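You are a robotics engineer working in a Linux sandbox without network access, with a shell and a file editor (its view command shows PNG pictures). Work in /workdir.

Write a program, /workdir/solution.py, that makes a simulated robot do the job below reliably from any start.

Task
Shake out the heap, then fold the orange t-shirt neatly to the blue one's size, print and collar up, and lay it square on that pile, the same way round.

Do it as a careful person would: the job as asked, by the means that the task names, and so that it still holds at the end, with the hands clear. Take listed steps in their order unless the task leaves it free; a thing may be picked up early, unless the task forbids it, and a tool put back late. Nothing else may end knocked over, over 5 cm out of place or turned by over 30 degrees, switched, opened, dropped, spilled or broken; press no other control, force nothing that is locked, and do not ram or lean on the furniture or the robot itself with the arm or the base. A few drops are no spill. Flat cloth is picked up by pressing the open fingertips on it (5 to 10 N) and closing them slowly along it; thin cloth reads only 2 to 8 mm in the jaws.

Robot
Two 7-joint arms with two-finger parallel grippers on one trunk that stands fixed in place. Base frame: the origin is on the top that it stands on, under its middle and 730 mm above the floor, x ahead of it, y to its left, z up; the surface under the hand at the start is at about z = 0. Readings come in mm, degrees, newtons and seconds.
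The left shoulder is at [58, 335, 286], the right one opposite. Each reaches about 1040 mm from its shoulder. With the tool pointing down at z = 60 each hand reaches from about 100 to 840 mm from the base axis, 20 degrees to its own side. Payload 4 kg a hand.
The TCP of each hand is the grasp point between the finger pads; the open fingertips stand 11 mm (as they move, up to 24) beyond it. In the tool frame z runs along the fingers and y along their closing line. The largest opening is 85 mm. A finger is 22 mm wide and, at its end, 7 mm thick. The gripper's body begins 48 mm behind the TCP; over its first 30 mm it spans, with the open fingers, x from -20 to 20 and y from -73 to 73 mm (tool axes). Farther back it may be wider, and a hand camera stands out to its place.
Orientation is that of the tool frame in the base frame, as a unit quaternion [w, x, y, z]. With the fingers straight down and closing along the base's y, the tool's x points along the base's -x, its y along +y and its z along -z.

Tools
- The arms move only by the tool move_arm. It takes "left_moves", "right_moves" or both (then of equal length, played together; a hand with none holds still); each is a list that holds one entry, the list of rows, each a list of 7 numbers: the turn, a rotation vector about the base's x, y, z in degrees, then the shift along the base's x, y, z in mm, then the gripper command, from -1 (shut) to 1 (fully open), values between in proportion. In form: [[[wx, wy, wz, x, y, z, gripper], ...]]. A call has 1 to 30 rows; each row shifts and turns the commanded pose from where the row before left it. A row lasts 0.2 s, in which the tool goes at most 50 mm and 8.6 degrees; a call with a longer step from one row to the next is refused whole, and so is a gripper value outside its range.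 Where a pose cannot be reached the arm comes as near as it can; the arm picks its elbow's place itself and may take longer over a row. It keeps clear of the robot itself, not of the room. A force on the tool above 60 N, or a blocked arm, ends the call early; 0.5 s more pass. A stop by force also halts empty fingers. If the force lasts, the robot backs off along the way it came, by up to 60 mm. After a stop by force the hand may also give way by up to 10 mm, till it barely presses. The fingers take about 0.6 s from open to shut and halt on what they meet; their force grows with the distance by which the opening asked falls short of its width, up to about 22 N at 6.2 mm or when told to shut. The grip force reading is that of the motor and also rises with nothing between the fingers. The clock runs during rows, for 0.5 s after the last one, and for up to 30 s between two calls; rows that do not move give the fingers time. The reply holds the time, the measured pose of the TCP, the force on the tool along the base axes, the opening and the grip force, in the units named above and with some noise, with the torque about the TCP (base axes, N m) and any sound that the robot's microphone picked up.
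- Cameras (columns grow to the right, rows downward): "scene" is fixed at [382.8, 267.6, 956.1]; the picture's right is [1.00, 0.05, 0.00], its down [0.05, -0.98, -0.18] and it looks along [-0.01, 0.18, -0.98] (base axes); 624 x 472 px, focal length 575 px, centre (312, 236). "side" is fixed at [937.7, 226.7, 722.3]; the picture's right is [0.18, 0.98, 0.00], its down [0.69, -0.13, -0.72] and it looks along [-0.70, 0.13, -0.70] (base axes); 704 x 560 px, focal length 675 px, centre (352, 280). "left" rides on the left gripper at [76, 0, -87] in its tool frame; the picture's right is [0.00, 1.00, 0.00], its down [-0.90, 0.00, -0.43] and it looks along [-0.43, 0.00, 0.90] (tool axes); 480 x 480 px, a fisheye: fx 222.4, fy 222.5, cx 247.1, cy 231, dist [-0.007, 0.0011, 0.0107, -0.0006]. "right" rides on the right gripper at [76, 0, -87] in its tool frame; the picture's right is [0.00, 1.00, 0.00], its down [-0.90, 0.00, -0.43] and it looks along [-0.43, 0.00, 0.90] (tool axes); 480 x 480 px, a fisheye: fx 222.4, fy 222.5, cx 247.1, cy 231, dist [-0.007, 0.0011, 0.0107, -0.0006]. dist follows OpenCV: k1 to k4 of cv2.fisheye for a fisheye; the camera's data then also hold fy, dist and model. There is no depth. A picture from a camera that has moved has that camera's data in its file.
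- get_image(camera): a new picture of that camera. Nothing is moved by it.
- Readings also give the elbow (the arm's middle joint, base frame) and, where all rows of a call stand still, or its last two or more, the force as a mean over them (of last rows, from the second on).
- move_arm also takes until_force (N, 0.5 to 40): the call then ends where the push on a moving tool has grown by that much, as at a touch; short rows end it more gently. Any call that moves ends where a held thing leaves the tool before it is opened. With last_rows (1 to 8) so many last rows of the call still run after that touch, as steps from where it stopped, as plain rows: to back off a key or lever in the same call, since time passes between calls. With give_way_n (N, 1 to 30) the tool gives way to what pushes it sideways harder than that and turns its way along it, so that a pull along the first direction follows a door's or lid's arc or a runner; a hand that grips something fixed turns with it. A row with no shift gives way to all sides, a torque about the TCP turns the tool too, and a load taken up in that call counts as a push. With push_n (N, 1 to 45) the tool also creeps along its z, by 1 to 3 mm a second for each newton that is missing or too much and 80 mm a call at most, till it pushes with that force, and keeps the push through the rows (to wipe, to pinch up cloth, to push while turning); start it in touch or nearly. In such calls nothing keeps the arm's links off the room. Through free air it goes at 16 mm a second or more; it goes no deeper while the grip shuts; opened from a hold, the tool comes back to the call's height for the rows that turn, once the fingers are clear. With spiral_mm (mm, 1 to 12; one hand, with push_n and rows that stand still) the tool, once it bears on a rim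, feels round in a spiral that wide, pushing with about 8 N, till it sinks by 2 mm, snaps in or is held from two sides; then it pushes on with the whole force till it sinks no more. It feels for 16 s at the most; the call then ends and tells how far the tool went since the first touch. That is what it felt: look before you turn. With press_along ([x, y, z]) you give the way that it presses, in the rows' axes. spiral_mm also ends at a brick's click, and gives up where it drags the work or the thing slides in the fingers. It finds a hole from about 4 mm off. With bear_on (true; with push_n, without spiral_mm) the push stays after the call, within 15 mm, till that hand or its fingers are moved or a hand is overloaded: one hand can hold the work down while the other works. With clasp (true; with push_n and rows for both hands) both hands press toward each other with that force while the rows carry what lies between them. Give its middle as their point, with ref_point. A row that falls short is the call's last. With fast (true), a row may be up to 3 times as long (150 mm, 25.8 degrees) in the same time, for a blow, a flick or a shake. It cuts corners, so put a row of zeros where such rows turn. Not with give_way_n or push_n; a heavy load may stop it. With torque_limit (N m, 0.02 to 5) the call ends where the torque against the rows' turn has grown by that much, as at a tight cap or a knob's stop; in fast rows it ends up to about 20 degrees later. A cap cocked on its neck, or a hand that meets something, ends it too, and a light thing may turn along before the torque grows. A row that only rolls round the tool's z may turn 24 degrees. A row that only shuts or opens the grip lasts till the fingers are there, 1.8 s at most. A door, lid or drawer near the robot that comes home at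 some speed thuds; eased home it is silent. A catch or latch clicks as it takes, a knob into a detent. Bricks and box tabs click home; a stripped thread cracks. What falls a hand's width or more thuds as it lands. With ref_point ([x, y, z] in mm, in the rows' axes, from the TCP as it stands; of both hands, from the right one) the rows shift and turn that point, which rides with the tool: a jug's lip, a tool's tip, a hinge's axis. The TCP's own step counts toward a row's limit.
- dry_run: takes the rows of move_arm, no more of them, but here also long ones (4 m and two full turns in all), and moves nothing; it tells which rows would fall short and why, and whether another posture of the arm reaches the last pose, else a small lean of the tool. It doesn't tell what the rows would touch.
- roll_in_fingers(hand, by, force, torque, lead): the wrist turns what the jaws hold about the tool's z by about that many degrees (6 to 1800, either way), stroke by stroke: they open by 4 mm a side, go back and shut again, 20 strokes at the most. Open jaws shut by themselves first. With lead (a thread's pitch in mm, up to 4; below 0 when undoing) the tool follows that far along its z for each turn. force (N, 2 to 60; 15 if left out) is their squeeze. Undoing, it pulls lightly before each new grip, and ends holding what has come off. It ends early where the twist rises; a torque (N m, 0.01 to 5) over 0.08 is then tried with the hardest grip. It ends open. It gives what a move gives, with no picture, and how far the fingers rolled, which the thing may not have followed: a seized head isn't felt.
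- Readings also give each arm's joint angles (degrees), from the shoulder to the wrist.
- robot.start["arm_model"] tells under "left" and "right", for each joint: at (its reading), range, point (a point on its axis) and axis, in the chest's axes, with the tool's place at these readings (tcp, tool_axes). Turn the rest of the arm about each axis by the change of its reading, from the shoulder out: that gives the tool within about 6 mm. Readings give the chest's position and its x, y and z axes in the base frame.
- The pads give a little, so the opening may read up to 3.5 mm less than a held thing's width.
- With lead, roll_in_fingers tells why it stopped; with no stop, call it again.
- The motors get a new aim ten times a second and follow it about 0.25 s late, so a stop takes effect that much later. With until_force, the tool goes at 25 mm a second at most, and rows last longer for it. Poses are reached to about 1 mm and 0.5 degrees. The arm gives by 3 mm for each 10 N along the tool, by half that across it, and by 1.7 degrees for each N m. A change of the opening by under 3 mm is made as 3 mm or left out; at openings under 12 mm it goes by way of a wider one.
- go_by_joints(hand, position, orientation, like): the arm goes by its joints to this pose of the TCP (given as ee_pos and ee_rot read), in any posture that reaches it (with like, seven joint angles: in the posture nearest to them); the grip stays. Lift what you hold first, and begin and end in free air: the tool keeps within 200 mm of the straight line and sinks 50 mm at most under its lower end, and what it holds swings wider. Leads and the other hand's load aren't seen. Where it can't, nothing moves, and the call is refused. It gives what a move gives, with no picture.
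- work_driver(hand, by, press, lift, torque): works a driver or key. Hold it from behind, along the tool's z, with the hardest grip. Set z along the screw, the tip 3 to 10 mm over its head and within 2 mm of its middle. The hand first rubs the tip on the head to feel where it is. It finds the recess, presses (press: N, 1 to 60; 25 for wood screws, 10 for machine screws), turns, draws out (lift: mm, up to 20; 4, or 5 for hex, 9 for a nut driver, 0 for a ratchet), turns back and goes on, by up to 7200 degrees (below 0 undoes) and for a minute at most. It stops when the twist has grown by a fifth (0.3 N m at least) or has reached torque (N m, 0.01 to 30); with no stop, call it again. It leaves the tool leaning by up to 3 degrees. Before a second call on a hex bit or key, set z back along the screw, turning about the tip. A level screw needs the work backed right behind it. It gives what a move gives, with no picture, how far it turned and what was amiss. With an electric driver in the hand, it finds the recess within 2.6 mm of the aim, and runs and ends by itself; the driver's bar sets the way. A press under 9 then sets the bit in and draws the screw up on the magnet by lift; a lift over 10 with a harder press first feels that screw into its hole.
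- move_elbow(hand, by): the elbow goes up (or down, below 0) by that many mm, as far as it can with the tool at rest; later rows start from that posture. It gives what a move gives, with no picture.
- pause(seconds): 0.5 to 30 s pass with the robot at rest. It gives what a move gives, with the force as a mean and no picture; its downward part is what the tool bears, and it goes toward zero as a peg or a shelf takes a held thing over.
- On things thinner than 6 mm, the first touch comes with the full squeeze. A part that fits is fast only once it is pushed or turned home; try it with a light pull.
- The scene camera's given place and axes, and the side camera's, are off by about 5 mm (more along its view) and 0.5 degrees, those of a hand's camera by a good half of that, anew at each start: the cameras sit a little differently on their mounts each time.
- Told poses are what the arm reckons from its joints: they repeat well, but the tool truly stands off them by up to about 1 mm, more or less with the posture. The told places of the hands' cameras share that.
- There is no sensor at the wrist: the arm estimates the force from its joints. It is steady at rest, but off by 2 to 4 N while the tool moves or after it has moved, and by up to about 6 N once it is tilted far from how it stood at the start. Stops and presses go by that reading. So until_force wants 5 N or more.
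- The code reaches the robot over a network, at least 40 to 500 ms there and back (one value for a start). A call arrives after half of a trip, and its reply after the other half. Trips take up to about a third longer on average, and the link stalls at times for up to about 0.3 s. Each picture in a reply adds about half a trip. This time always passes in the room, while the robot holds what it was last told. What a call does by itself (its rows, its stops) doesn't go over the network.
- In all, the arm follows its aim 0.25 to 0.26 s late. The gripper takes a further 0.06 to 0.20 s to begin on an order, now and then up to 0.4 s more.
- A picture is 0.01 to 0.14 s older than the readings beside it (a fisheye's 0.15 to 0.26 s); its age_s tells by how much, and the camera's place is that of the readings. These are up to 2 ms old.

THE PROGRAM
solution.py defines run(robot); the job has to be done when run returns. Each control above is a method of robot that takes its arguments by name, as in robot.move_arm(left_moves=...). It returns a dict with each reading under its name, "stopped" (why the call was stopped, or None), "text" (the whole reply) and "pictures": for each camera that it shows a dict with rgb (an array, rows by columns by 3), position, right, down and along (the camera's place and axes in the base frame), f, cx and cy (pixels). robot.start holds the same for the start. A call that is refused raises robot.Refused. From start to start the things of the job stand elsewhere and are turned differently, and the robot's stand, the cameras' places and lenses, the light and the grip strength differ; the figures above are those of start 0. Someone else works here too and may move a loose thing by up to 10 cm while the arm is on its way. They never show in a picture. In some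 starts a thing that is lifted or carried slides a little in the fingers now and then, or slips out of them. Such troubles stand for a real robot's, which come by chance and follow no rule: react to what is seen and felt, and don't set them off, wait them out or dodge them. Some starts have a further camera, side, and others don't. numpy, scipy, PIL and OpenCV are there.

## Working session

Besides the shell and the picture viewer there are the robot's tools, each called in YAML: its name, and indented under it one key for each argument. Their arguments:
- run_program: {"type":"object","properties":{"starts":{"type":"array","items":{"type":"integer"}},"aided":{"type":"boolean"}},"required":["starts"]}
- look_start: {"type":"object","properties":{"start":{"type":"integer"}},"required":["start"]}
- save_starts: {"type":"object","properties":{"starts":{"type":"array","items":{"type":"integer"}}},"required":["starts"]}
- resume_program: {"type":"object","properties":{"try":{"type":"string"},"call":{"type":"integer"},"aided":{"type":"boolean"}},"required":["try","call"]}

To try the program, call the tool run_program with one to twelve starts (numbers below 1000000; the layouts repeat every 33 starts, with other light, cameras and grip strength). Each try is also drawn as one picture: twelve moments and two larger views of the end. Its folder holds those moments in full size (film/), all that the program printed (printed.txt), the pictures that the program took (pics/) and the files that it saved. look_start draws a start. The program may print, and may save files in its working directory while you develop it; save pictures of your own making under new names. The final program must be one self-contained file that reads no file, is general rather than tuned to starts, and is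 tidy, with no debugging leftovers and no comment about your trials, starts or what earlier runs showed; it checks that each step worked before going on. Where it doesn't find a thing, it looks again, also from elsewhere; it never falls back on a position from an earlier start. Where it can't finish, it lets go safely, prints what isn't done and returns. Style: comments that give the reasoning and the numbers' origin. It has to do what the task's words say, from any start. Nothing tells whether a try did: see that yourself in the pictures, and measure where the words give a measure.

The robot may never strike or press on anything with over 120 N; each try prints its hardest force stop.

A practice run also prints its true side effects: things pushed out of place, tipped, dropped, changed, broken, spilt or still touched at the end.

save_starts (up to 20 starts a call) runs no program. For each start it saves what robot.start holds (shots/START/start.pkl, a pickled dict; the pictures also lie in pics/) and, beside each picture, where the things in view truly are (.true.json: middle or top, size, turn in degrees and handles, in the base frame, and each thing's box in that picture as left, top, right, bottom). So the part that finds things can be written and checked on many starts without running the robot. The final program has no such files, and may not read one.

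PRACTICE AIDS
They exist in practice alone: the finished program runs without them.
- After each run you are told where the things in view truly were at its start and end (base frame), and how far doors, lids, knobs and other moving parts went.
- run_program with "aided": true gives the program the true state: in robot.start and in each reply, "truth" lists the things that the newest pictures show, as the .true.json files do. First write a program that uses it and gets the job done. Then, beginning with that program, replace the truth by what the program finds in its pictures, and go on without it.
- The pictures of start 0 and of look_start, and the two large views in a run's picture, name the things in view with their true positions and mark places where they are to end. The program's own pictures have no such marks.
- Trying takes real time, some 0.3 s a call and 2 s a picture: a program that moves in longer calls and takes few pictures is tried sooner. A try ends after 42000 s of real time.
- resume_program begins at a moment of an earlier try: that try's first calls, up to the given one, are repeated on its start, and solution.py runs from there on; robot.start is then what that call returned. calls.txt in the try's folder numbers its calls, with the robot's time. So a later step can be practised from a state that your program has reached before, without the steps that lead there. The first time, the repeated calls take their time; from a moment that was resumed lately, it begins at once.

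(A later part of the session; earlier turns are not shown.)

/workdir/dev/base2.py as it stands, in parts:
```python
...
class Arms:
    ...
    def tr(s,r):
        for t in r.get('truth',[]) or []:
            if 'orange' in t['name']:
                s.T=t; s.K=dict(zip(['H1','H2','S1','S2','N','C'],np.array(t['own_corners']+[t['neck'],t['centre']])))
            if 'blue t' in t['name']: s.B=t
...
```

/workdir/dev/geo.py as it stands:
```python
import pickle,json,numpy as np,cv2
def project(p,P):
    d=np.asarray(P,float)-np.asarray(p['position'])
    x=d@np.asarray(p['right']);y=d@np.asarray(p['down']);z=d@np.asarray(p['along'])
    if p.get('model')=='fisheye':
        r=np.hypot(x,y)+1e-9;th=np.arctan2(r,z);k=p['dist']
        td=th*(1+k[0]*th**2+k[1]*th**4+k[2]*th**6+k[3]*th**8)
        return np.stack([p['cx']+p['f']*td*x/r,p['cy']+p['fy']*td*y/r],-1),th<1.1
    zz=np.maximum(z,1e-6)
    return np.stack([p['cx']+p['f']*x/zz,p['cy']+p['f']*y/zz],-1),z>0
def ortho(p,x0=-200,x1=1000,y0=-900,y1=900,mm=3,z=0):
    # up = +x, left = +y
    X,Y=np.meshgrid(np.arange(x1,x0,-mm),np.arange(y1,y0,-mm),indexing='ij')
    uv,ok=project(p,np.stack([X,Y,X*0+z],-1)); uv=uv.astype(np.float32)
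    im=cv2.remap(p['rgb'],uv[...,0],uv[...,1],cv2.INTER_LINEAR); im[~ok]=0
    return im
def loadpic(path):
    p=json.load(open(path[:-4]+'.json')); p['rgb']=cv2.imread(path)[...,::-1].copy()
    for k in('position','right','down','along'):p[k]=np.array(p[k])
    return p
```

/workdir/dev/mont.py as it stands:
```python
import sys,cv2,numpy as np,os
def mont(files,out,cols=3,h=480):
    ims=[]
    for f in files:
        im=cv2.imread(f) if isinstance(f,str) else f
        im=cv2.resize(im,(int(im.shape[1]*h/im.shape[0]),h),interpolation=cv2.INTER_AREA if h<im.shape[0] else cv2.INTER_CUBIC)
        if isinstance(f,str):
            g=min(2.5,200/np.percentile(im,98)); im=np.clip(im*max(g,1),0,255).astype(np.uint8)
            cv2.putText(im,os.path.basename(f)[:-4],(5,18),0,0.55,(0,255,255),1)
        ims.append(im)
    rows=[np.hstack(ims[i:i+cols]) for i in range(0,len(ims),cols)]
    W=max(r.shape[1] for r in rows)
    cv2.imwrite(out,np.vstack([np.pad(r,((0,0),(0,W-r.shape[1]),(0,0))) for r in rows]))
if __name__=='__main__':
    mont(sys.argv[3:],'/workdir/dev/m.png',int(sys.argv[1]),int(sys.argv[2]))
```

run_program:
  starts: [5,38,14,47,21,54,9,42,16,49,18,51]
  aided: true

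```text
start 5: the program ran to its end; ended at 41 s after 12 calls; force stops 0; side effects: none; picture: runs/005_start5/film.png
truly, at the start (base frame, mm): orange t-shirt middle [585.0, -95.0, 32.0], its own corners (two of the hem, then the upper outer ends) [[647.0, -89.0, 1.0], [592.0, -90.0, 2.0], [550.0, 6.0, 1.0], [639.0, -165.0, 1.0]], the middle of its top edge [494.0, -83.0, 4.0], 19% lying open; folded blue t-shirt middle [508.0, 177.0, 31.0], turned 76.0 degrees; folded green t-shirt middle [512.0, 187.0, 10.0], turned 74.0 degrees; linen napkin middle [268.0, -602.0, 131.0], its own corners [[435.0, -441.0, 132.0], [131.0, -437.0, 134.0], [114.0, -744.0, 131.0], [419.0, -748.0, 131.0]], 100% lying open; iron middle [730.0, -600.0, 206.0], turned -180.0 degrees
truly, at the end (base frame, mm): orange t-shirt middle [424.0, -146.0, 16.0], its own corners (two of the hem, then the upper outer ends) [[518.0, -351.0, 2.0], [544.0, -58.0, 3.0], [388.0, 95.0, 6.0], [386.0, -334.0, 1.0]], the middle of its top edge [368.0, -110.0, 2.0], 43% lying open; linen napkin middle [268.0, -602.0, 131.0], its own corners [[435.0, -441.0, 132.0], [131.0, -437.0, 134.0], [114.0, -744.0, 131.0], [419.0, -748.0, 131.0]], 100% lying open; folded blue t-shirt middle [508.0, 177.0, 31.0], turned 76.0 degrees; folded green t-shirt middle [512.0, 187.0, 10.0], turned 74.0 degrees; iron heat dial middle [715.0, -600.0, 209.0], turned to 0.0 degrees (shut 0.0, open 270.0)
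truly, parts that move: iron heat dial turns from 0 (shut) to 270 (open) degrees: 0 at the start, 0 to 0 on the way, 0 at the end

start 38: the program ran to its end; ended at 39 s after 12 calls; force stops 0; side effects: none; picture: runs/005_start38/film.png
truly, at the start (base frame, mm): orange t-shirt middle [585.0, -95.0, 32.0], its own corners (two of the hem, then the upper outer ends) [[647.0, -89.0, 1.0], [592.0, -90.0, 2.0], [550.0, 6.0, 1.0], [639.0, -165.0, 1.0]], the middle of its top edge [494.0, -83.0, 4.0], 19% lying open; folded blue t-shirt middle [508.0, 177.0, 31.0], turned 76.0 degrees; folded green t-shirt middle [512.0, 187.0, 10.0], turned 74.0 degrees; linen napkin middle [268.0, -602.0, 131.0], its own corners [[435.0, -441.0, 132.0], [131.0, -437.0, 134.0], [114.0, -744.0, 131.0], [419.0, -748.0, 131.0]], 100% lying open; iron middle [730.0, -600.0, 206.0], turned -180.0 degrees
truly, at the end (base frame, mm): orange t-shirt middle [423.0, -200.0, 16.0], its own corners (two of the hem, then the upper outer ends) [[530.0, -315.0, 2.0], [518.0, -15.0, 2.0], [374.0, 8.0, 6.0], [439.0, -418.0, -4.0]], the middle of its top edge [407.0, -206.0, 13.0], 44% lying open; linen napkin middle [268.0, -602.0, 131.0], its own corners [[435.0, -441.0, 132.0], [131.0, -437.0, 134.0], [114.0, -744.0, 131.0], [419.0, -748.0, 131.0]], 100% lying open; folded blue t-shirt middle [508.0, 177.0, 31.0], turned 76.0 degrees; folded green t-shirt middle [512.0, 187.0, 10.0], turned 74.0 degrees; iron heat dial middle [715.0, -600.0, 209.0], turned to 0.0 degrees (shut 0.0, open 270.0)
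truly, parts that move: iron heat dial turns from 0 (shut) to 270 (open) degrees: 0 at the start, 0 to 0 on the way, 0 at the end

start 14: the program ran to its end; ended at 68 s after 19 calls; force stops 0; side effects: none; picture: runs/005_start14/film.png
truly, at the start (base frame, mm): orange t-shirt middle [509.0, -83.0, 32.0], its own corners (two of the hem, then the upper outer ends) [[571.0, -77.0, 1.0], [516.0, -78.0, 2.0], [473.0, 18.0, 1.0], [563.0, -153.0, 1.0]], the middle of its top edge [418.0, -72.0, 4.0], 20% lying open; folded blue t-shirt middle [498.0, 231.0, 31.0], turned 81.0 degrees; folded green t-shirt middle [501.0, 245.0, 10.0], turned 79.0 degrees; iron heat dial middle [615.0, -600.0, 209.0], turned to 0.0 degrees (shut 0.0, open 270.0); iron middle [630.0, -600.0, 206.0], turned -180.0 degrees; linen napkin middle [168.0, -602.0, 131.0], its own corners [[335.0, -441.0, 132.0], [31.0, -437.0, 134.0], [14.0, -744.0, 131.0], [319.0, -748.0, 131.0]], 100% lying open
truly, at the end (base frame, mm): orange t-shirt middle [430.0, -227.0, 12.0], its own corners (two of the hem, then the upper outer ends) [[583.0, -314.0, 2.0], [503.0, -31.0, 3.0], [396.0, -34.0, 2.0], [402.0, -388.0, 28.0]], the middle of its top edge [464.0, -238.0, 6.0], 48% lying open; iron heat dial middle [615.0, -600.0, 209.0], turned to 0.0 degrees (shut 0.0, open 270.0); linen napkin middle [168.0, -602.0, 131.0], its own corners [[335.0, -441.0, 132.0], [31.0, -437.0, 134.0], [14.0, -744.0, 131.0], [319.0, -748.0, 131.0]], 100% lying open; iron middle [630.0, -600.0, 206.0], turned -180.0 degrees; folded blue t-shirt middle [498.0, 231.0, 31.0], turned 81.0 degrees; folded green t-shirt middle [501.0, 245.0, 10.0], turned 79.0 degrees
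truly, parts that move: iron heat dial turns from 0 (shut) to 270 (open) degrees: 0 at the start, 0 to 0 on the way, 0 at the end

start 47: the program ran to its end; ended at 61 s after 19 calls; force stops 0; side effects: none; picture: runs/005_start47/film.png
truly, at the start (base frame, mm): orange t-shirt middle [509.0, -83.0, 32.0], its own corners (two of the hem, then the upper outer ends) [[571.0, -77.0, 1.0], [516.0, -78.0, 2.0], [473.0, 18.0, 1.0], [563.0, -153.0, 1.0]], the middle of its top edge [418.0, -72.0, 4.0], 20% lying open; folded blue t-shirt middle [498.0, 231.0, 31.0], turned 81.0 degrees; folded green t-shirt middle [501.0, 245.0, 10.0], turned 79.0 degrees
truly, at the end (base frame, mm): orange t-shirt middle [405.0, -76.0, 14.0], its own corners (two of the hem, then the upper outer ends) [[481.0, -289.0, 5.0], [548.0, 1.0, 3.0], [366.0, 173.0, 5.0], [366.0, -238.0, 5.0]], the middle of its top edge [343.0, -36.0, 2.0], 47% lying open; iron heat dial middle [615.0, -600.0, 209.0], turned to 0.0 degrees (shut 0.0, open 270.0); linen napkin middle [168.0, -602.0, 131.0], its own corners [[335.0, -441.0, 132.0], [31.0, -437.0, 134.0], [14.0, -744.0, 131.0], [319.0, -748.0, 131.0]], 100% lying open; iron middle [630.0, -600.0, 206.0], turned -180.0 degrees; folded blue t-shirt middle [498.0, 231.0, 31.0], turned 81.0 degrees; folded green t-shirt middle [501.0, 245.0, 10.0], turned 79.0 degrees
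truly, parts that move: iron heat dial turns from 0 (shut) to 270 (open) degrees: 0 at the start, 0 to 0 on the way, 0 at the end

start 21: the program ran to its end; ended at 83 s after 22 calls; force stops 0; side effects: wt tee on the floor; picture: runs/005_start21/film.png
truly, at the start (base frame, mm): orange t-shirt middle [552.0, -114.0, 32.0], its own corners (two of the hem, then the upper outer ends) [[614.0, -117.0, 1.0], [560.0, -109.0, 2.0], [532.0, -8.0, 1.0], [595.0, -191.0, 1.0]], the middle of its top edge [464.0, -89.0, 4.0], 20% lying open; folded blue t-shirt middle [569.0, 221.0, 31.0], turned 94.0 degrees; folded green t-shirt middle [568.0, 228.0, 10.0], turned 91.0 degrees
truly, at the end (base frame, mm): orange t-shirt middle [411.0, -472.0, -707.0], its own corners (two of the hem, then the upper outer ends) [[490.0, -400.0, -726.0], [372.0, -579.0, -697.0], [434.0, -420.0, -641.0], [546.0, -457.0, -728.0]], the middle of its top edge [432.0, -408.0, -697.0], 23% lying open; linen napkin middle [218.0, -602.0, 131.0], its own corners [[385.0, -441.0, 132.0], [81.0, -437.0, 134.0], [63.0, -744.0, 131.0], [368.0, -749.0, 131.0]], 100% lying open; iron heat dial middle [665.0, -600.0, 209.0], turned to 0.0 degrees (shut 0.0, open 270.0); iron middle [680.0, -600.0, 206.0], turned -180.0 degrees; folded blue t-shirt middle [569.0, 221.0, 31.0], turned 94.0 degrees
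truly, parts that move: iron heat dial turns from 0 (shut) to 270 (open) degrees: 0 at the start, 0 to 0 on the way, 0 at the end

start 54: the program ran to its end; ended at 56 s after 19 calls; force stops 0; side effects: none; picture: runs/005_start54/film.png
truly, at the start (base frame, mm): orange t-shirt middle [552.0, -114.0, 32.0], its own corners (two of the hem, then the upper outer ends) [[614.0, -117.0, 1.0], [560.0, -109.0, 2.0], [532.0, -8.0, 1.0], [595.0, -191.0, 1.0]], the middle of its top edge [464.0, -88.0, 4.0], 20% lying open; folded blue t-shirt middle [569.0, 221.0, 31.0], turned 94.0 degrees; folded green t-shirt middle [568.0, 228.0, 10.0], turned 91.0 degrees; iron heat dial middle [665.0, -600.0, 209.0], turned to 0.0 degrees (shut 0.0, open 270.0); iron middle [680.0, -600.0, 206.0], turned -180.0 degrees; linen napkin middle [218.0, -602.0, 131.0], its own corners [[385.0, -441.0, 132.0], [81.0, -437.0, 134.0], [64.0, -744.0, 131.0], [369.0, -748.0, 131.0]], 100% lying open
truly, at the end (base frame, mm): orange t-shirt middle [421.0, -177.0, 13.0], its own corners (two of the hem, then the upper outer ends) [[387.0, -434.0, -21.0], [372.0, -221.0, 4.0], [415.0, 13.0, 51.0], [554.0, -280.0, 1.0]], the middle of its top edge [482.0, -36.0, 2.0], 44% lying open; linen napkin middle [218.0, -602.0, 131.0], its own corners [[385.0, -441.0, 132.0], [81.0, -437.0, 134.0], [64.0, -744.0, 131.0], [369.0, -748.0, 131.0]], 100% lying open; iron heat dial middle [665.0, -600.0, 209.0], turned to 0.0 degrees (shut 0.0, open 270.0); iron middle [680.0, -600.0, 206.0], turned -180.0 degrees; folded blue t-shirt middle [569.0, 221.0, 31.0], turned 94.0 degrees
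truly, parts that move: iron heat dial turns from 0 (shut) to 270 (open) degrees: 0 at the start, 0 to 0 on the way, 0 at the end

start 9: the program ran to its end; ended at 50 s after 19 calls; force stops 1, the hardest at 79 N; side effects: none; picture: runs/005_start9/film.png
truly, at the start (base frame, mm): orange t-shirt middle [564.0, -24.0, 32.0], its own corners (two of the hem, then the upper outer ends) [[626.0, -21.0, 1.0], [572.0, -19.0, 2.0], [534.0, 79.0, 1.0], [615.0, -97.0, 1.0]], the middle of its top edge [474.0, -8.0, 4.0], 19% lying open; folded blue t-shirt middle [624.0, 192.0, 31.0], turned 95.0 degrees; folded green t-shirt middle [622.0, 198.0, 10.0], turned 92.0 degrees
truly, at the end (base frame, mm): orange t-shirt middle [574.0, 69.0, 29.0], its own corners (two of the hem, then the upper outer ends) [[498.0, 55.0, 1.0], [646.0, 37.0, 13.0], [370.0, 87.0, 11.0], [629.0, 59.0, 1.0]], the middle of its top edge [571.0, 112.0, 72.0], 23% lying open; linen napkin middle [268.0, -602.0, 131.0], its own corners [[435.0, -441.0, 132.0], [131.0, -437.0, 134.0], [114.0, -744.0, 131.0], [419.0, -748.0, 131.0]], 100% lying open; iron heat dial middle [715.0, -600.0, 209.0], turned to 0.0 degrees (shut 0.0, open 270.0)
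truly, parts that move: iron heat dial turns from 0 (shut) to 270 (open) degrees: 0 at the start, 0 to 0 on the way, 0 at the end

start 42: the program ran to its end; ended at 51 s after 19 calls; force stops 0; side effects: none; picture: runs/005_start42/film.png
truly, at the start (base frame, mm): orange t-shirt middle [564.0, -24.0, 32.0], its own corners (two of the hem, then the upper outer ends) [[626.0, -21.0, 1.0], [572.0, -19.0, 2.0], [534.0, 79.0, 1.0], [615.0, -97.0, 1.0]], the middle of its top edge [474.0, -8.0, 4.0], 19% lying open; folded blue t-shirt middle [624.0, 192.0, 31.0], turned 95.0 degrees; folded green t-shirt middle [622.0, 198.0, 10.0], turned 92.0 degrees; iron heat dial middle [715.0, -600.0, 209.0], turned to 0.0 degrees (shut 0.0, open 270.0); linen napkin middle [268.0, -602.0, 131.0], its own corners [[435.0, -441.0, 132.0], [131.0, -437.0, 134.0], [114.0, -744.0, 131.0], [419.0, -748.0, 131.0]], 100% lying open; iron middle [730.0, -600.0, 206.0], turned -180.0 degrees
truly, at the end (base frame, mm): orange t-shirt middle [426.0, -207.0, 18.0], its own corners (two of the hem, then the upper outer ends) [[495.0, -323.0, 15.0], [480.0, -249.0, 25.0], [400.0, 32.0, 1.0], [504.0, -361.0, 1.0]], the middle of its top edge [458.0, -111.0, 2.0], 31% lying open; linen napkin middle [268.0, -602.0, 131.0], its own corners [[435.0, -441.0, 132.0], [131.0, -437.0, 134.0], [114.0, -744.0, 131.0], [419.0, -748.0, 131.0]], 100% lying open; iron heat dial middle [715.0, -600.0, 209.0], turned to 0.0 degrees (shut 0.0, open 270.0)
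truly, parts that move: iron heat dial turns from 0 (shut) to 270 (open) degrees: 0 at the start, 0 to 0 on the way, 0 at the end

start 16: the program ran to its end; ended at 63 s after 19 calls; force stops 0; side effects: none; picture: runs/005_start16/film.png
truly, at the start (base frame, mm): orange t-shirt middle [575.0, -11.0, 32.0], its own corners (two of the hem, then the upper outer ends) [[637.0, -18.0, 1.0], [584.0, -7.0, 2.0], [560.0, 95.0, 1.0], [615.0, -91.0, 1.0]], the middle of its top edge [489.0, 18.0, 4.0], 19% lying open; folded blue t-shirt middle [582.0, 212.0, 31.0], turned 76.0 degrees; folded green t-shirt middle [586.0, 221.0, 10.0], turned 73.0 degrees; iron heat dial middle [665.0, -600.0, 209.0], turned to 0.0 degrees (shut 0.0, open 270.0); iron middle [680.0, -600.0, 206.0], turned -180.0 degrees
truly, at the end (base frame, mm): orange t-shirt middle [425.0, -141.0, 11.0], its own corners (two of the hem, then the upper outer ends) [[568.0, -292.0, 2.0], [553.0, -2.0, 2.0], [385.0, 108.0, 8.0], [411.0, -363.0, 16.0]], the middle of its top edge [451.0, -123.0, 6.0], 49% lying open; linen napkin middle [218.0, -602.0, 131.0], its own corners [[385.0, -441.0, 132.0], [81.0, -437.0, 134.0], [64.0, -744.0, 131.0], [369.0, -748.0, 131.0]], 100% lying open; iron heat dial middle [665.0, -600.0, 209.0], turned to 0.0 degrees (shut 0.0, open 270.0); iron middle [680.0, -600.0, 206.0], turned -180.0 degrees; folded blue t-shirt middle [582.0, 212.0, 31.0], turned 76.0 degrees
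truly, parts that move: iron heat dial turns from 0 (shut) to 270 (open) degrees: 0 at the start, 0 to 0 on the way, 0 at the end

start 49: the program ran to its end; ended at 49 s after 16 calls; force stops 0; side effects: wt tee is still touched; picture: runs/005_start49/film.png
truly, at the start (base frame, mm): orange t-shirt middle [575.0, -11.0, 32.0], its own corners (two of the hem, then the upper outer ends) [[637.0, -18.0, 1.0], [584.0, -7.0, 2.0], [560.0, 95.0, 1.0], [614.0, -91.0, 1.0]], the middle of its top edge [489.0, 18.0, 4.0], 19% lying open; iron heat dial middle [665.0, -600.0, 209.0], turned to 0.0 degrees (shut 0.0, open 270.0); iron middle [680.0, -600.0, 206.0], turned -180.0 degrees; folded blue t-shirt middle [582.0, 212.0, 31.0], turned 76.0 degrees; folded green t-shirt middle [586.0, 221.0, 10.0], turned 73.0 degrees
truly, at the end (base frame, mm): orange t-shirt middle [450.0, -160.0, 12.0], its own corners (two of the hem, then the upper outer ends) [[202.0, -148.0, 13.0], [410.0, -244.0, 2.0], [668.0, -127.0, 5.0], [475.0, -266.0, 16.0]], the middle of its top edge [591.0, -223.0, 26.0], 41% lying open; folded blue t-shirt middle [582.0, 212.0, 31.0], turned 76.0 degrees
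truly, parts that move: iron heat dial turns from 0 (shut) to 270 (open) degrees: 0 at the start, 0 to 0 on the way, 0 at the end

start 18: the program ran to its end; ended at 38 s after 15 calls; force stops 0; side effects: wt tee is still touched; picture: runs/005_start18/film.png
truly, at the start (base frame, mm): orange t-shirt middle [539.0, -37.0, 32.0], its own corners (two of the hem, then the upper outer ends) [[594.0, -10.0, 1.0], [544.0, -30.0, 2.0], [469.0, 45.0, 1.0], [615.0, -83.0, 1.0]], the middle of its top edge [450.0, -59.0, 4.0], 19% lying open; folded blue t-shirt middle [434.0, 218.0, 31.0], turned 94.0 degrees; folded green t-shirt middle [432.0, 224.0, 10.0], turned 92.0 degrees; iron heat dial middle [615.0, -600.0, 209.0], turned to 0.0 degrees (shut 0.0, open 270.0); iron middle [630.0, -600.0, 206.0], turned -180.0 degrees
truly, at the end (base frame, mm): orange t-shirt middle [383.0, -201.0, 14.0], its own corners (two of the hem, then the upper outer ends) [[606.0, -276.0, 2.0], [504.0, -283.0, 3.0], [335.0, -198.0, 21.0], [466.0, -242.0, 47.0]], the middle of its top edge [227.0, -181.0, 26.0], 34% lying open; folded blue t-shirt middle [434.0, 218.0, 31.0], turned 94.0 degrees; folded green t-shirt middle [432.0, 224.0, 10.0], turned 92.0 degrees
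truly, parts that move: iron heat dial turns from 0 (shut) to 270 (open) degrees: 0 at the start, 0 to 0 on the way, 0 at the end

start 51: the program ran to its end; ended at 32 s after 15 calls; force stops 0; side effects: wt tee on the floor; picture: runs/005_start51/film.png
truly, at the start (base frame, mm): orange t-shirt middle [539.0, -37.0, 32.0], its own corners (two of the hem, then the upper outer ends) [[594.0, -10.0, 1.0], [544.0, -30.0, 2.0], [469.0, 45.0, 1.0], [615.0, -83.0, 1.0]], the middle of its top edge [450.0, -59.0, 4.0], 19% lying open; folded blue t-shirt middle [434.0, 218.0, 31.0], turned 94.0 degrees; folded green t-shirt middle [432.0, 224.0, 10.0], turned 92.0 degrees; iron heat dial middle [615.0, -600.0, 209.0], turned to 0.0 degrees (shut 0.0, open 270.0); iron middle [630.0, -600.0, 206.0], turned -180.0 degrees
truly, at the end (base frame, mm): orange t-shirt middle [727.0, -84.0, -707.0], its own corners (two of the hem, then the upper outer ends) [[679.0, -172.0, -723.0], [685.0, -31.0, -670.0], [801.0, -70.0, -729.0], [745.0, -131.0, -729.0]], the middle of its top edge [696.0, -227.0, -705.0], 21% lying open; folded blue t-shirt middle [434.0, 218.0, 31.0], turned 94.0 degrees; folded green t-shirt middle [432.0, 224.0, 10.0], turned 92.0 degrees
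truly, parts that move: iron heat dial turns from 0 (shut) to 270 (open) degrees: 0 at the start, 0 to 0 on the way, 0 at the end
```

```bash
cd /workdir; grep wall runs/005*/log.txt; for s in 5 38 14 47 21 54 9 42 16 49 18 51; do grep -v '#' runs/005_start$s/log.txt | tail -1; done; grep -v '#q' runs/005_start16/log.txt | cut -c1-230; cat > dev/looks.py <<'E'
import sys,glob,pickle
from geo import *
from mont import mont
# looks.py run tag cam cols [x0 x1 y0 y1 mm]
def view(f,cam,box=(100,800,-500,200,1.75)):
    pics,T=pickle.load(open(f,'rb'))[:2]; x0,x1,y0,y1,mm=box
    p=pics.get(cam) or list(pics.values())[0]
    im=ortho(p,x0,x1,y0,y1,mm,z=5)[...,::-1]
    im=np.clip(im*(220/np.percentile(im,97)),0,255).astype(np.uint8)
    for n,P in zip(['H1','H2','S1','S2','N'],T['own_corners']+[T['neck']]):
        q=(int((y1-P[1])/mm),int((x1-P[0])/mm)); cv2.circle(im,q,2,(255,255,0),-1); cv2.putText(im,n,(q[0]+3,q[1]),0,0.4,(255,255,0),1)
    cv2.putText(im,f.split('/')[-2]+f.split('/')[-1][4:-4],(5,15),0,0.5,(0,255,255),1)
    return im
if __name__=='__main__':
    fs=sorted(glob.glob(f'/workdir/runs/{sys.argv[1]}*/look_{sys.argv[2]}.pkl'))
    box=[float(x) for x in sys.argv[5:]] or (100,800,-500,200,1.75)
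    ims=[view(f,sys.argv[3],box) for f in fs]
    mont(ims,'/workdir/dev/m.png',int(sys.argv[4]),ims[0].shape[0])
E
cd dev; python3 looks.py 005 a scene 4; cp m.png m1.png; python3 looks.py 005 b scene 4
```

```text
runs/005_start14/log.txt:wall 13:50:13
runs/005_start16/log.txt:wall 13:50:15
runs/005_start18/log.txt:wall 13:51:27
runs/005_start21/log.txt:wall 13:50:15
runs/005_start38/log.txt:wall 13:51:28
runs/005_start42/log.txt:wall 13:51:22
runs/005_start47/log.txt:wall 13:50:15
runs/005_start49/log.txt:wall 13:50:15
runs/005_start5/log.txt:wall 13:51:23
runs/005_start51/log.txt:wall 13:51:26
runs/005_start54/log.txt:wall 13:50:15
runs/005_start9/log.txt:wall 13:51:31
pics b ('left', 'right', 'scene') real 1532 open 0.43
pics b ('left', 'right', 'scene') real 1412 open 0.44
pics b ('left', 'right', 'scene') real 2076 open 0.48
pics b ('left', 'right', 'scene') real 1885 open 0.47
pics b ('left', 'right', 'scene') real 2377 open 0.23
pics b ('left', 'right', 'scene') real 1793 open 0.44
pics b ('left', 'right', 'scene') real 1598 open 0.23
pics b ('left', 'right', 'scene') real 1727 open 0.31
pics b ('left', 'right', 'scene') real 1984 open 0.49
pics b ('left', 'scene') real 1908 open 0.41
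pics b ('left', 'scene') real 1676 open 0.34
pics b ('left', 'scene') real 1237 open 0.21
wall 13:50:15
start t 0.0 real 0  | l [429, 167, 309.8] F[0, 0, 0] w85.2 | r [460, -290, 348.9] F[0, 0, 0] w85.2
    # [112, [[637, -18, 1], [584, -7, 2], [560, 95, 1], [615, -91, 1]], 0.19, [489, 18, 4]] {}
neutral[12] t 3.4 real 12  | l [428, 167, 309.5] F[1, 2, 1] w85.2 | r [459, -290, 349.2] F[1, 2, 0] w85.2
    # [112, [[637, -18, 1], [584, -7, 2], [560, 95, 1], [615, -91, 1]], 0.19, [489, 18, 4]] {}
down[14] t 6.8 real 118  | l [561, 95, 25.3] F[-2, 2, 8] w45.6
    # [106, [[637, -18, 1], [584, -7, 2], [562, 95, 1], [615, -91, 1]], 0.19, [488, 18, 4]] {}
shut[7] t 14.6 real 643  | l [562, 95, 27.9] F[1, 2, 5] w4.0
    # [105, [[637, -16, 1], [583, -3, 1], [562, 94, 7], [615, -91, 1]], 0.19, [486, 18, 4]] {}
lift[13] t 18.1 real 794  | l [658, -199, 497.7] F[-1, 2, -2] w3.6
    # [491, [[635, -169, 4], [652, -251, 147], [668, -208, 484], [725, -295, 30]], 0.11, [719, -186, 254]] {}
lay1[19] t 22.5 real 947  | l [170, -95, 39.9] F[0, 3, -1] w3.6
    # [50, [[485, -213, 2], [407, -215, 1], [169, -96, 20], [574, -313, 12]], 0.33, [398, -128, 27]] {}
look[6] t 25.0 real 1026  | r [360, -410, 400.0] F[1, 2, 2] w85.2
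    # [50, [[485, -213, 2], [407, -215, 1], [169, -96, 19], [574, -313, 12]], 0.33, [398, -128, 27]] {}
pics a ('right', 'scene') real 1035 open 0.33
    # [50, [[485, -213, 2], [407, -215, 1], [169, -96, 19], [574, -313, 12]], 0.33, [398, -128, 27]] {}
down[13] t 28.4 real 1135  | r [568, -309, 25.1] F[-2, 1, 4] w45.6
    # [51, [[485, -213, 2], [407, -215, 1], [169, -96, 20], [572, -312, 11]], 0.33, [398, -128, 28]] {}
shut[7] t 36.0 real 1446  | r [569, -308, 27.6] F[0, 3, 6] w4.8
    # [54, [[486, -213, 2], [407, -215, 1], [169, -96, 20], [570, -307, 16]], 0.33, [402, -140, 33]] {}
lift[9] t 38.7 real 1520  | l [420, 20, 499.1] F[0, 3, -2] w3.2 | r [418, -340, 496.9] F[-1, 0, -2] w4.4
    # [490, [[436, -302, 124], [418, -14, 141], [425, 20, 479], [422, -337, 486]], 0.21, [469, -168, 321]] {}
stretch[19] t 43.0 real 1618 stopped in row 18 (left hand): the force on the tool changed by as much as was asked; the  | l [420, 96, 499.1] F[-1, 0, 0] w3.2 | r [421, -417, 499.9] F[0, 2, -2] w4.4
    # [491, [[423, -294, 161], [418, -13, 175], [425, 96, 480], [425, -416, 488]], 0.17, [464, -163, 422]] {}
shake[16] t 46.9 real 1713  | l [660, 89, 439.8] F[0, -1, -2] w3.2 | r [660, -408, 439.6] F[-2, -1, -2] w4.4
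    # [432, [[698, -294, 97], [702, -11, 110], [671, 89, 423], [668, -406, 430]], 0.19, [707, -163, 349]] {}
lay[18] t 54.0 real 1890  | l [373, 89, 177.1] F[0, 1, -3] w3.2 | r [388, -409, 190.8] F[-2, 1, -1] w4.4
    ! right hand out of reach, approached as far as the arm can: row 10 (row 10: joint 4 at its end (1 is at the shoulder); short by 21.0 mm and 0.0 degrees)
    # [181, [[571, -291, 2], [549, -3, 2], [385, 89, 160], [397, -407, 181]], 0.46, [431, -164, 96]] {}
free[9] t 58.1 real 1964  | l [343, 90, 154.8] F[0, 2, -2] w35.2 | r [388, -410, 190.3] F[-1, 0, 0] w35.6
    ! right hand out of reach, approached as far as the arm can: row 1 (row 1: joint 4 at its end (1 is at the shoulder); short by 40.0 mm and 0.0 degrees)
    # [37, [[568, -292, 2], [553, -2, 2], [385, 108, 8], [411, -363, 16]], 0.49, [451, -123, 6]] {}
look[13] t 62.2 real 1979  | l [359, 110, 399.1] F[2, 1, -1] w85.2 | r [360, -410, 400.8] F[2, 1, 0] w85.2
    # [37, [[568, -292, 2], [553, -2, 2], [385, 108, 8], [411, -363, 16]], 0.49, [451, -123, 6]] {}
pics b ('left', 'right', 'scene') real 1984 open 0.49
    # [37, [[568, -292, 2], [553, -2, 2], [385, 108, 8], [411, -363, 16]], 0.49, [451, -123, 6]] {}
```

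View /workdir/dev/m1.png

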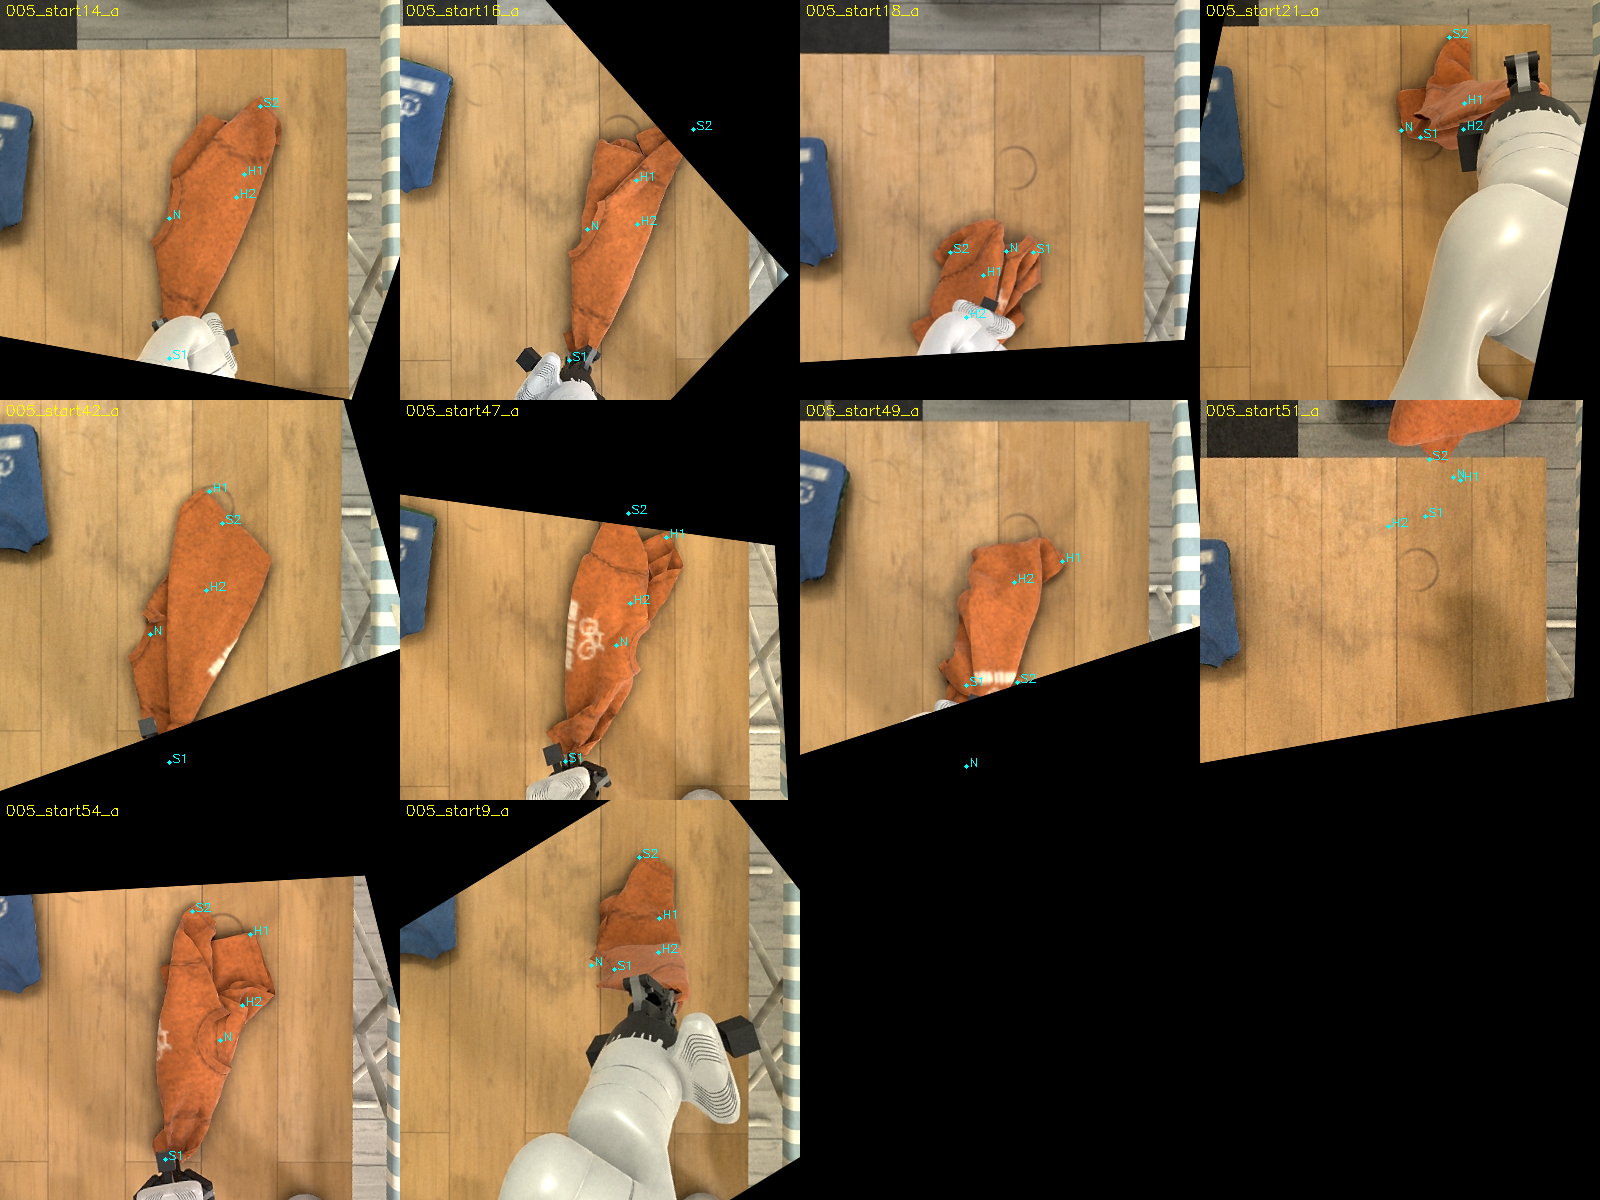

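View /workdir/dev/m.png

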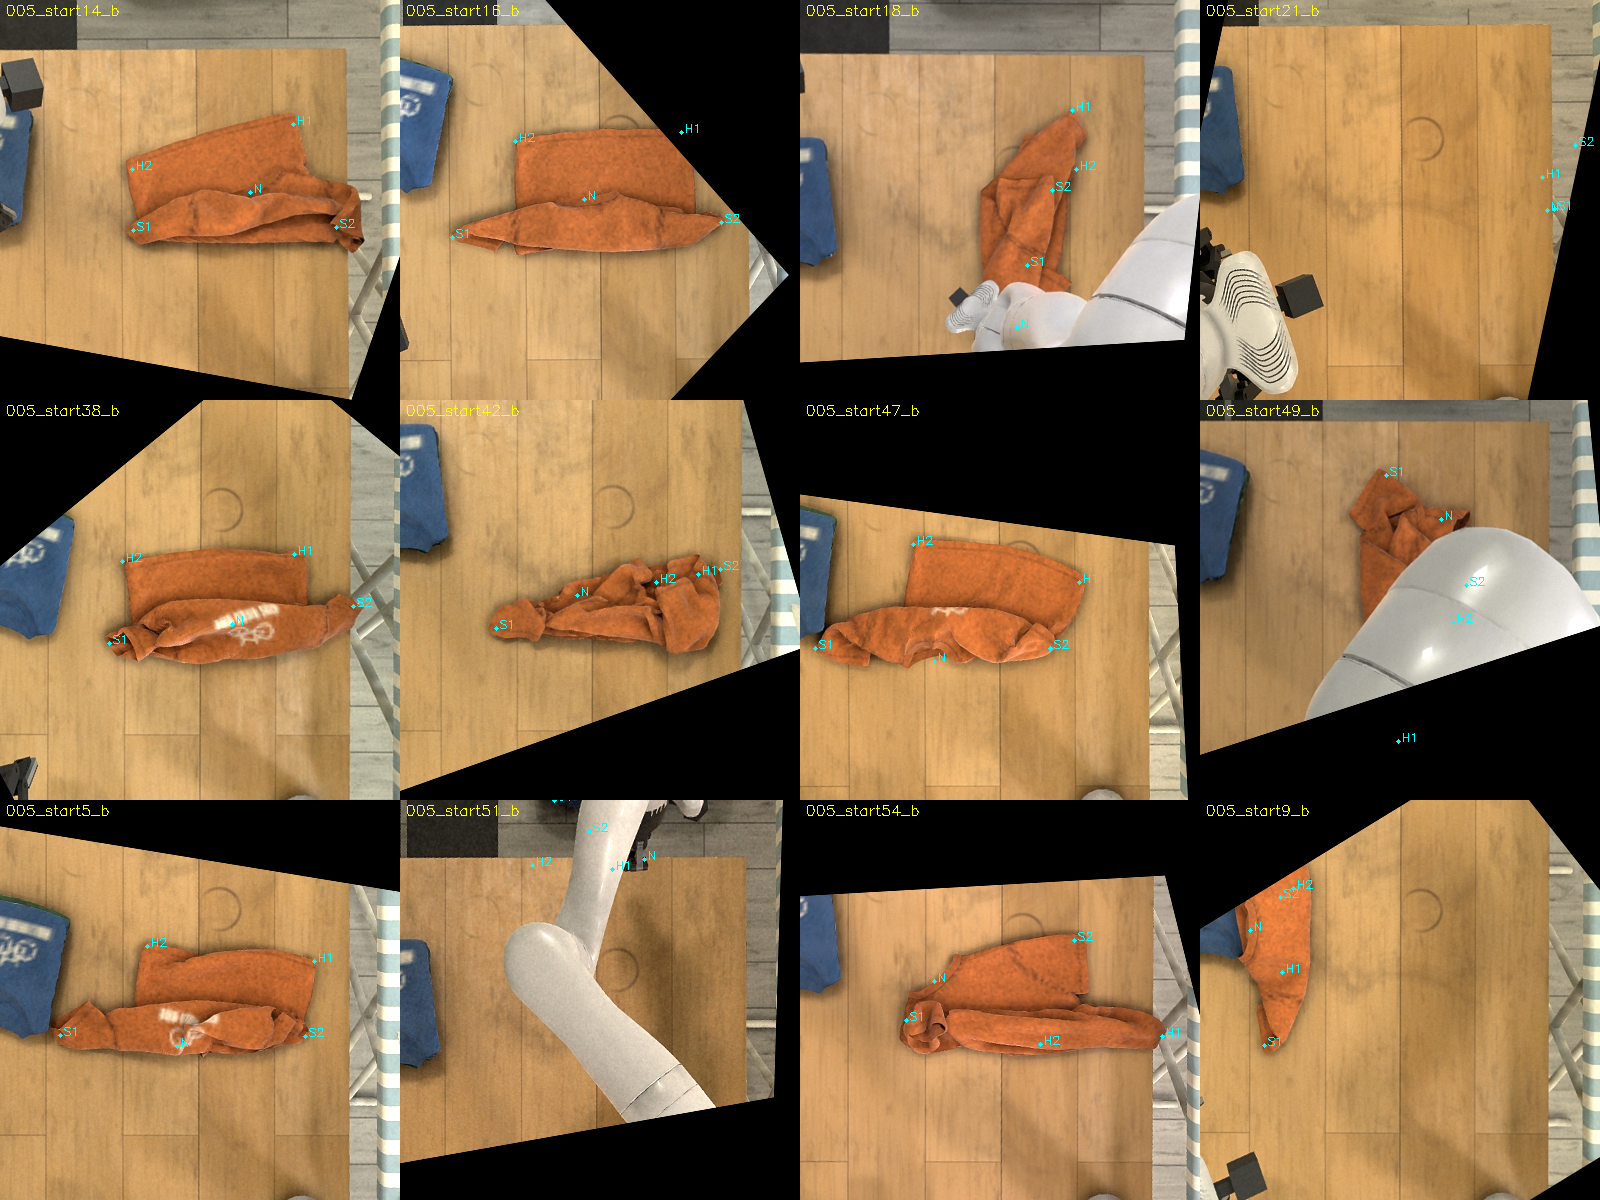

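```bash
cd /workdir; for s in 21 9 51; do echo == $s; grep -v '# \[' runs/005_start$s/log.txt | cut -c1-200 | sed -n 6,17p; done; for s in 5 38 14 47 21 54 9 42 16 49 18 51; do echo -n "$s: "; grep -E '^[a-z0-9]+\[' runs/005_start$s/log.txt | awk '{printf "%s %.1f(%d) ", $1,$3-t,$5-r; t=$3; r=$5}'; echo; done; grep -h -E '^(shut|stretch)' runs/005*/log.txt | sed 's/stopped in row.*the  /STOP/' | cut -c1-150
```

```text
== 21
down[12] t 6.5 real 91  | l [533, -8, 24.6] F[-2, 3, 5] w45.5
    #q [54, 58, 38, 77, -38, 57, 70]
shut[7] t 14.3 real 617  | l [533, -8, 26.9] F[-2, 2, 5] w3.9
    #q [54, 57, 38, 77, -38, 57, 69]
lift[12] t 18.0 real 779  | l [660, -199, 497.0] F[0, 2, 0] w3.9
    #q [50, 45, 45, 21, -41, 73, 45]
lay1[19] t 20.1 real 846  | l [554, -170, 395.3] F[12, 2, 6] w3.9
    #q [69, 35, 48, 59, -34, 62, 51]
    ! left hand out of reach, approached as far as the arm can: row 5 (row 5: the arm would meet the other arm; short by 33.0 mm and 2.0 degrees)
look[5] t 22.9 real 919  | r [365, -411, 404.7] F[-3, 2, -1] w85.3
    #q [22, 2, 48, 87, -9, 95, 94]
pics a ('right', 'scene') real 952 open 0.14
== 9
down[12] t 6.3 real 99  | l [534, 79, 24.2] F[1, 2, 2] w45.6
    #q [49, 53, 37, 88, -39, 51, 76]
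shut[7] t 9.8 real 334  | l [535, 79, 26.5] F[2, 0, 4] w2.8
    #q [48, 53, 37, 88, -39, 51, 76]
lift[13] t 13.4 real 546  | l [658, -200, 497.7] F[2, 2, 2] w2.8
    #q [49, 46, 42, 20, -38, 73, 39]
lay1[19] t 15.8 real 648 stopped in row 9 (left hand): the force on the tool passed its limit at 79 N (the readings | l [491, -168, 350.2] F[1, -2, 5] w2.8
    #q [70, 32, 44, 68, -37, 63, 45]
    ! stops so far: 1, the hardest at 79 N
look[5] t 18.4 real 750  | r [360, -409, 399.3] F[0, 1, 0] w85.1
    #q [17, 1, 42, 88, -9, 94, 94]
    ! stops so far: 1, the hardest at 79 N
== 51
top[14] t 8.3 real 259  | l [608, -10, 42.7] F[0, -1, 0] w4.5
    #q [44, 62, 32, 57, -30, 67, 9]
lift[12] t 10.9 real 455  | l [601, -186, 534.2] F[0, 0, -3] w4.5
    #q [52, 40, 36, 22, -29, 79, -13]
    ! left hand out of reach, approached as far as the arm can: row 9 (row 9: the arm would meet the other arm; short by 30.0 mm and 3.0 degrees)
lay1[18] t 11.9 real 524  | l [601, -186, 533.7] F[0, 0, -3] w4.5
    #q [52, 39, 36, 22, -29, 79, -12]
    ! left hand out of reach, approached as far as the arm can: row 1 (row 1: the arm would meet the other arm; short by 40.0 mm and 3.0 degrees)
look[6] t 14.3 real 649  | r [360, -410, 399.6] F[0, -2, 3] w85.2
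    #q [-3, 1, 21, 89, -9, 93, 94]
pics a ('right', 'scene') real 686 open 0.12
down[19] t 20.5 real 938  | r [689, -203, 21.6] F[0, -2, 0] w45.2
5: neutral[12] 3.3(12) down[13] 3.4(146) shut[7] 7.9(719) lift[9] 3.5(132) stretch[18] 3.7(138) shake[16] 4.8(160) lay[18] 6.6(163) free[9] 2.5(43) look[13] 3.9(12) 
38: neutral[12] 3.3(12) down[13] 3.3(117) shut[7] 7.7(623) lift[9] 3.5(139) stretch[19] 4.9(144) shake[16] 4.2(150) lay[18] 5.6(173) free[9] 1.5(33) look[13] 3.8(15) 
14: neutral[12] 3.2(11) down[12] 3.1(92) shut[7] 12.6(739) lift[13] 3.8(126) lay1[19] 4.8(127) look[6] 2.6(87) down[14] 4.3(167) shut[7] 7.9(249) lift[9] 3.3(81) stretch[19] 4.3(92) shake[16] 4.0(97) lay[18] 6.6(146) free[9] 2.1(39) look[5] 4.5(15) 
47: neutral[11] 3.4(11) down[12] 3.2(111) shut[7] 3.1(225) lift[13] 3.6(207) lay1[19] 4.6(194) look[5] 2.9(110) down[14] 4.4(141) shut[7] 8.0(315) lift[9] 2.8(91) stretch[18] 4.6(107) shake[16] 4.0(87) lay[18] 6.9(160) free[9] 4.2(98) look[13] 4.1(19) 
21: neutral[11] 3.1(12) down[12] 3.4(79) shut[7] 7.8(526) lift[12] 3.7(162) lay1[19] 2.1(67) look[5] 2.8(73) down[14] 6.9(209) shut[7] 7.9(411) lift[11] 1.2(45) stretch[30] 7.0(169) stretch[30] 7.0(169) stretch[30] 6.9(141) stretch[14] 1.8(46) shake[16] 4.9(65) lay[18] 8.2(137) free[9] 2.0(36) look[6] 4.3(22) 
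54: neutral[12] 3.1(11) down[12] 3.0(110) shut[7] 7.8(554) lift[12] 3.3(137) lay1[19] 4.4(128) look[6] 2.3(69) down[14] 3.5(95) shut[7] 7.5(293) lift[9] 2.6(68) stretch[19] 4.3(85) shake[16] 3.8(77) lay[18] 5.2(109) free[9] 1.7(37) look[13] 3.5(16) 
9: neutral[11] 3.2(11) down[12] 3.1(88) shut[7] 3.5(235) lift[13] 3.6(212) lay1[19] 2.4(102) look[5] 2.6(102) down[15] 2.6(83) shut[7] 2.6(85) lift[9] 3.1(94) stretch[30] 6.6(202) shake[16] 3.8(116) lay[18] 7.4(203) free[9] 1.8(50) look[13] 3.6(10) 
42: neutral[12] 3.3(13) down[11] 2.8(105) shut[7] 3.3(243) lift[13] 3.5(181) lay1[19] 4.5(185) look[6] 2.4(91) down[14] 3.8(136) shut[7] 7.4(412) lift[9] 2.6(75) stretch[30] 3.4(73) shake[16] 3.9(81) lay[18] 3.5(75) free[9] 1.1(26) look[13] 4.5(26) 
16: neutral[12] 3.4(12) down[14] 3.4(106) shut[7] 7.8(525) lift[13] 3.5(151) lay1[19] 4.4(153) look[6] 2.5(79) down[13] 3.4(109) shut[7] 7.6(311) lift[9] 2.7(74) stretch[19] 4.3(98) shake[16] 3.9(95) lay[18] 7.1(177) free[9] 4.1(74) look[13] 4.1(15) 
49: neutral[12] 3.0(11) down[12] 3.1(123) shut[7] 7.4(578) lift[13] 3.5(176) lay1[19] 4.5(138) look[6] 2.1(62) down[13] 3.6(133) shut[7] 7.6(301) free[12] 3.8(114) lift[12] 3.0(72) lay1[18] 5.7(133) look[5] 1.7(59) 
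18: neutral[12] 3.2(12) top[12] 4.6(209) lift[11] 3.1(216) lay1[19] 4.5(242) look[6] 2.5(126) down[13] 4.4(199) shut[7] 3.4(241) free[12] 3.2(173) lift[13] 3.3(86) lay1[18] 4.2(106) look[5] 1.6(54) 
51: neutral[12] 3.3(12) top[14] 5.0(247) lift[12] 2.6(196) lay1[18] 1.0(69) look[6] 2.4(125) down[19] 6.2(289) shut[7] 3.1(115) free[17] 1.5(73) lift[12] 3.0(90) lay1[14] 1.0(6) look[7] 2.2(10) 
shut[7] t 18.9 real 842  | l [474, 18, 26.7] F[0, -1, 5] w4.6
shut[7] t 42.3 real 1598  | r [606, -250, 26.7] F[-1, 2, 4] w4.2
stretch[19] t 49.9 real 1771 stopped in row 18 (right hand): the force on the tool changed by as much as was asked; the | l [419, 91, 498.9] F[0, -4, 
shut[7] t 14.6 real 643  | l [562, 95, 27.9] F[1, 2, 5] w4.0
shut[7] t 36.0 real 1446  | r [569, -308, 27.6] F[0, 3, 6] w4.8
stretch[19] t 43.0 real 1618 STOP| l [420, 96, 499.1] F[-1, 0, 0] w3.2 | r [421, -417, 499.9] F[0, 2, -2] w4.4
shut[7] t 25.7 real 1245  | r [354, -202, 31.6] F[0, 3, 20] w3.0
shut[7] t 14.3 real 617  | l [533, -8, 26.9] F[-2, 2, 5] w3.9
shut[7] t 37.7 real 1539  | r [616, -252, 29.9] F[-3, 1, 8] w7.3
stretch[30] t 45.9 real 1753  | l [512, -94, 405.7] F[-1, 2, -1] w3.6 | r [558, -305, 183.9] F[-2, 0, -1] w6.0
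stretch[30] t 52.9 real 1922  | l [476, -13, 444.7] F[1, 2, -2] w3.6 | r [502, -356, 312.4] F[-2, 2, -2] w6.0
stretch[30] t 59.8 real 2063  | l [440, 67, 483.8] F[0, -1, -1] w3.6 | r [444, -406, 441.9] F[0, 6, -1] w6.5
stretch[14] t 61.6 real 2109 STOP| l [434, 82, 490.3] F[1, 2, 0] w0.0 | r [434, -416, 464.0] F[2, 1, -2] w6.0
shut[7] t 14.3 real 752  | l [550, 6, 26.5] F[-1, 1, 2] w4.4 | r [641, -163, 29.1] F[0, 1, 7] w6.0
stretch[19] t 22.7 real 1035 STOP| l [419, 97, 500.1] F[0, -3, -1] w4.0 | r [419, -417, 498.6] F[-2, 6, 1] w2.4
shut[7] t 9.4 real 361  | l [535, 77, 27.3] F[1, -1, 4] w2.4
shut[7] t 31.0 real 1366  | r [461, -159, 30.8] F[-2, 0, 15] w2.7
stretch[30] t 37.0 real 1514 STOP| l [419, 21, 499.0] F[0, -3, 1] w2.4 | r [420, -344, 495.7] F[2, 2, -1] w2.4
shut[7] t 9.7 real 347  | l [475, 17, 27.5] F[0, -1, 6] w2.4
shut[7] t 33.2 real 1314  | r [594, -197, 25.9] F[0, -1, 2] w4.0
stretch[18] t 40.6 real 1512 stopped in row 18 (right hand): the force on the tool changed by as much as was asked; the | l [420, 104, 500.4] F[0, -4,
shut[7] t 13.5 real 712  | l [492, 18, 28.5] F[3, 2, 8] w7.2
shut[7] t 34.8 real 1522  | r [511, -254, 26.5] F[0, -1, 5] w4.5
shut[7] t 14.6 real 877  | l [551, 5, 27.4] F[0, -1, 6] w2.8 | r [642, -163, 30.8] F[-2, 3, 11] w3.9
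stretch[18] t 21.8 real 1147 stopped in row 15 (right hand): the force on the tool changed by as much as was asked; the | l [420, 74, 499.4] F[1, -4, 
shut[7] t 23.6 real 1053  | r [689, -202, 23.6] F[0, 1, 2] w0.0
shut[7] t 13.9 real 675  | l [532, -9, 27.7] F[0, -2, 6] w3.1
shut[7] t 34.9 real 1397  | r [559, -232, 26.5] F[-2, 0, 7] w2.7
stretch[19] t 41.8 real 1550  | l [420, 108, 499.8] F[1, -4, 0] w2.3 | r [421, -430, 498.4] F[0, 2, 1] w2.7
shut[7] t 9.8 real 334  | l [535, 79, 26.5] F[2, 0, 4] w2.8
shut[7] t 23.6 real 918  | r [526, -255, 157.0] F[0, 1, -2] w0.0
stretch[30] t 33.3 real 1214  | l [420, 109, 500.9] F[2, 0, 0] w2.8 | r [419, -428, 499.9] F[0, 1, 0] w0.0
```

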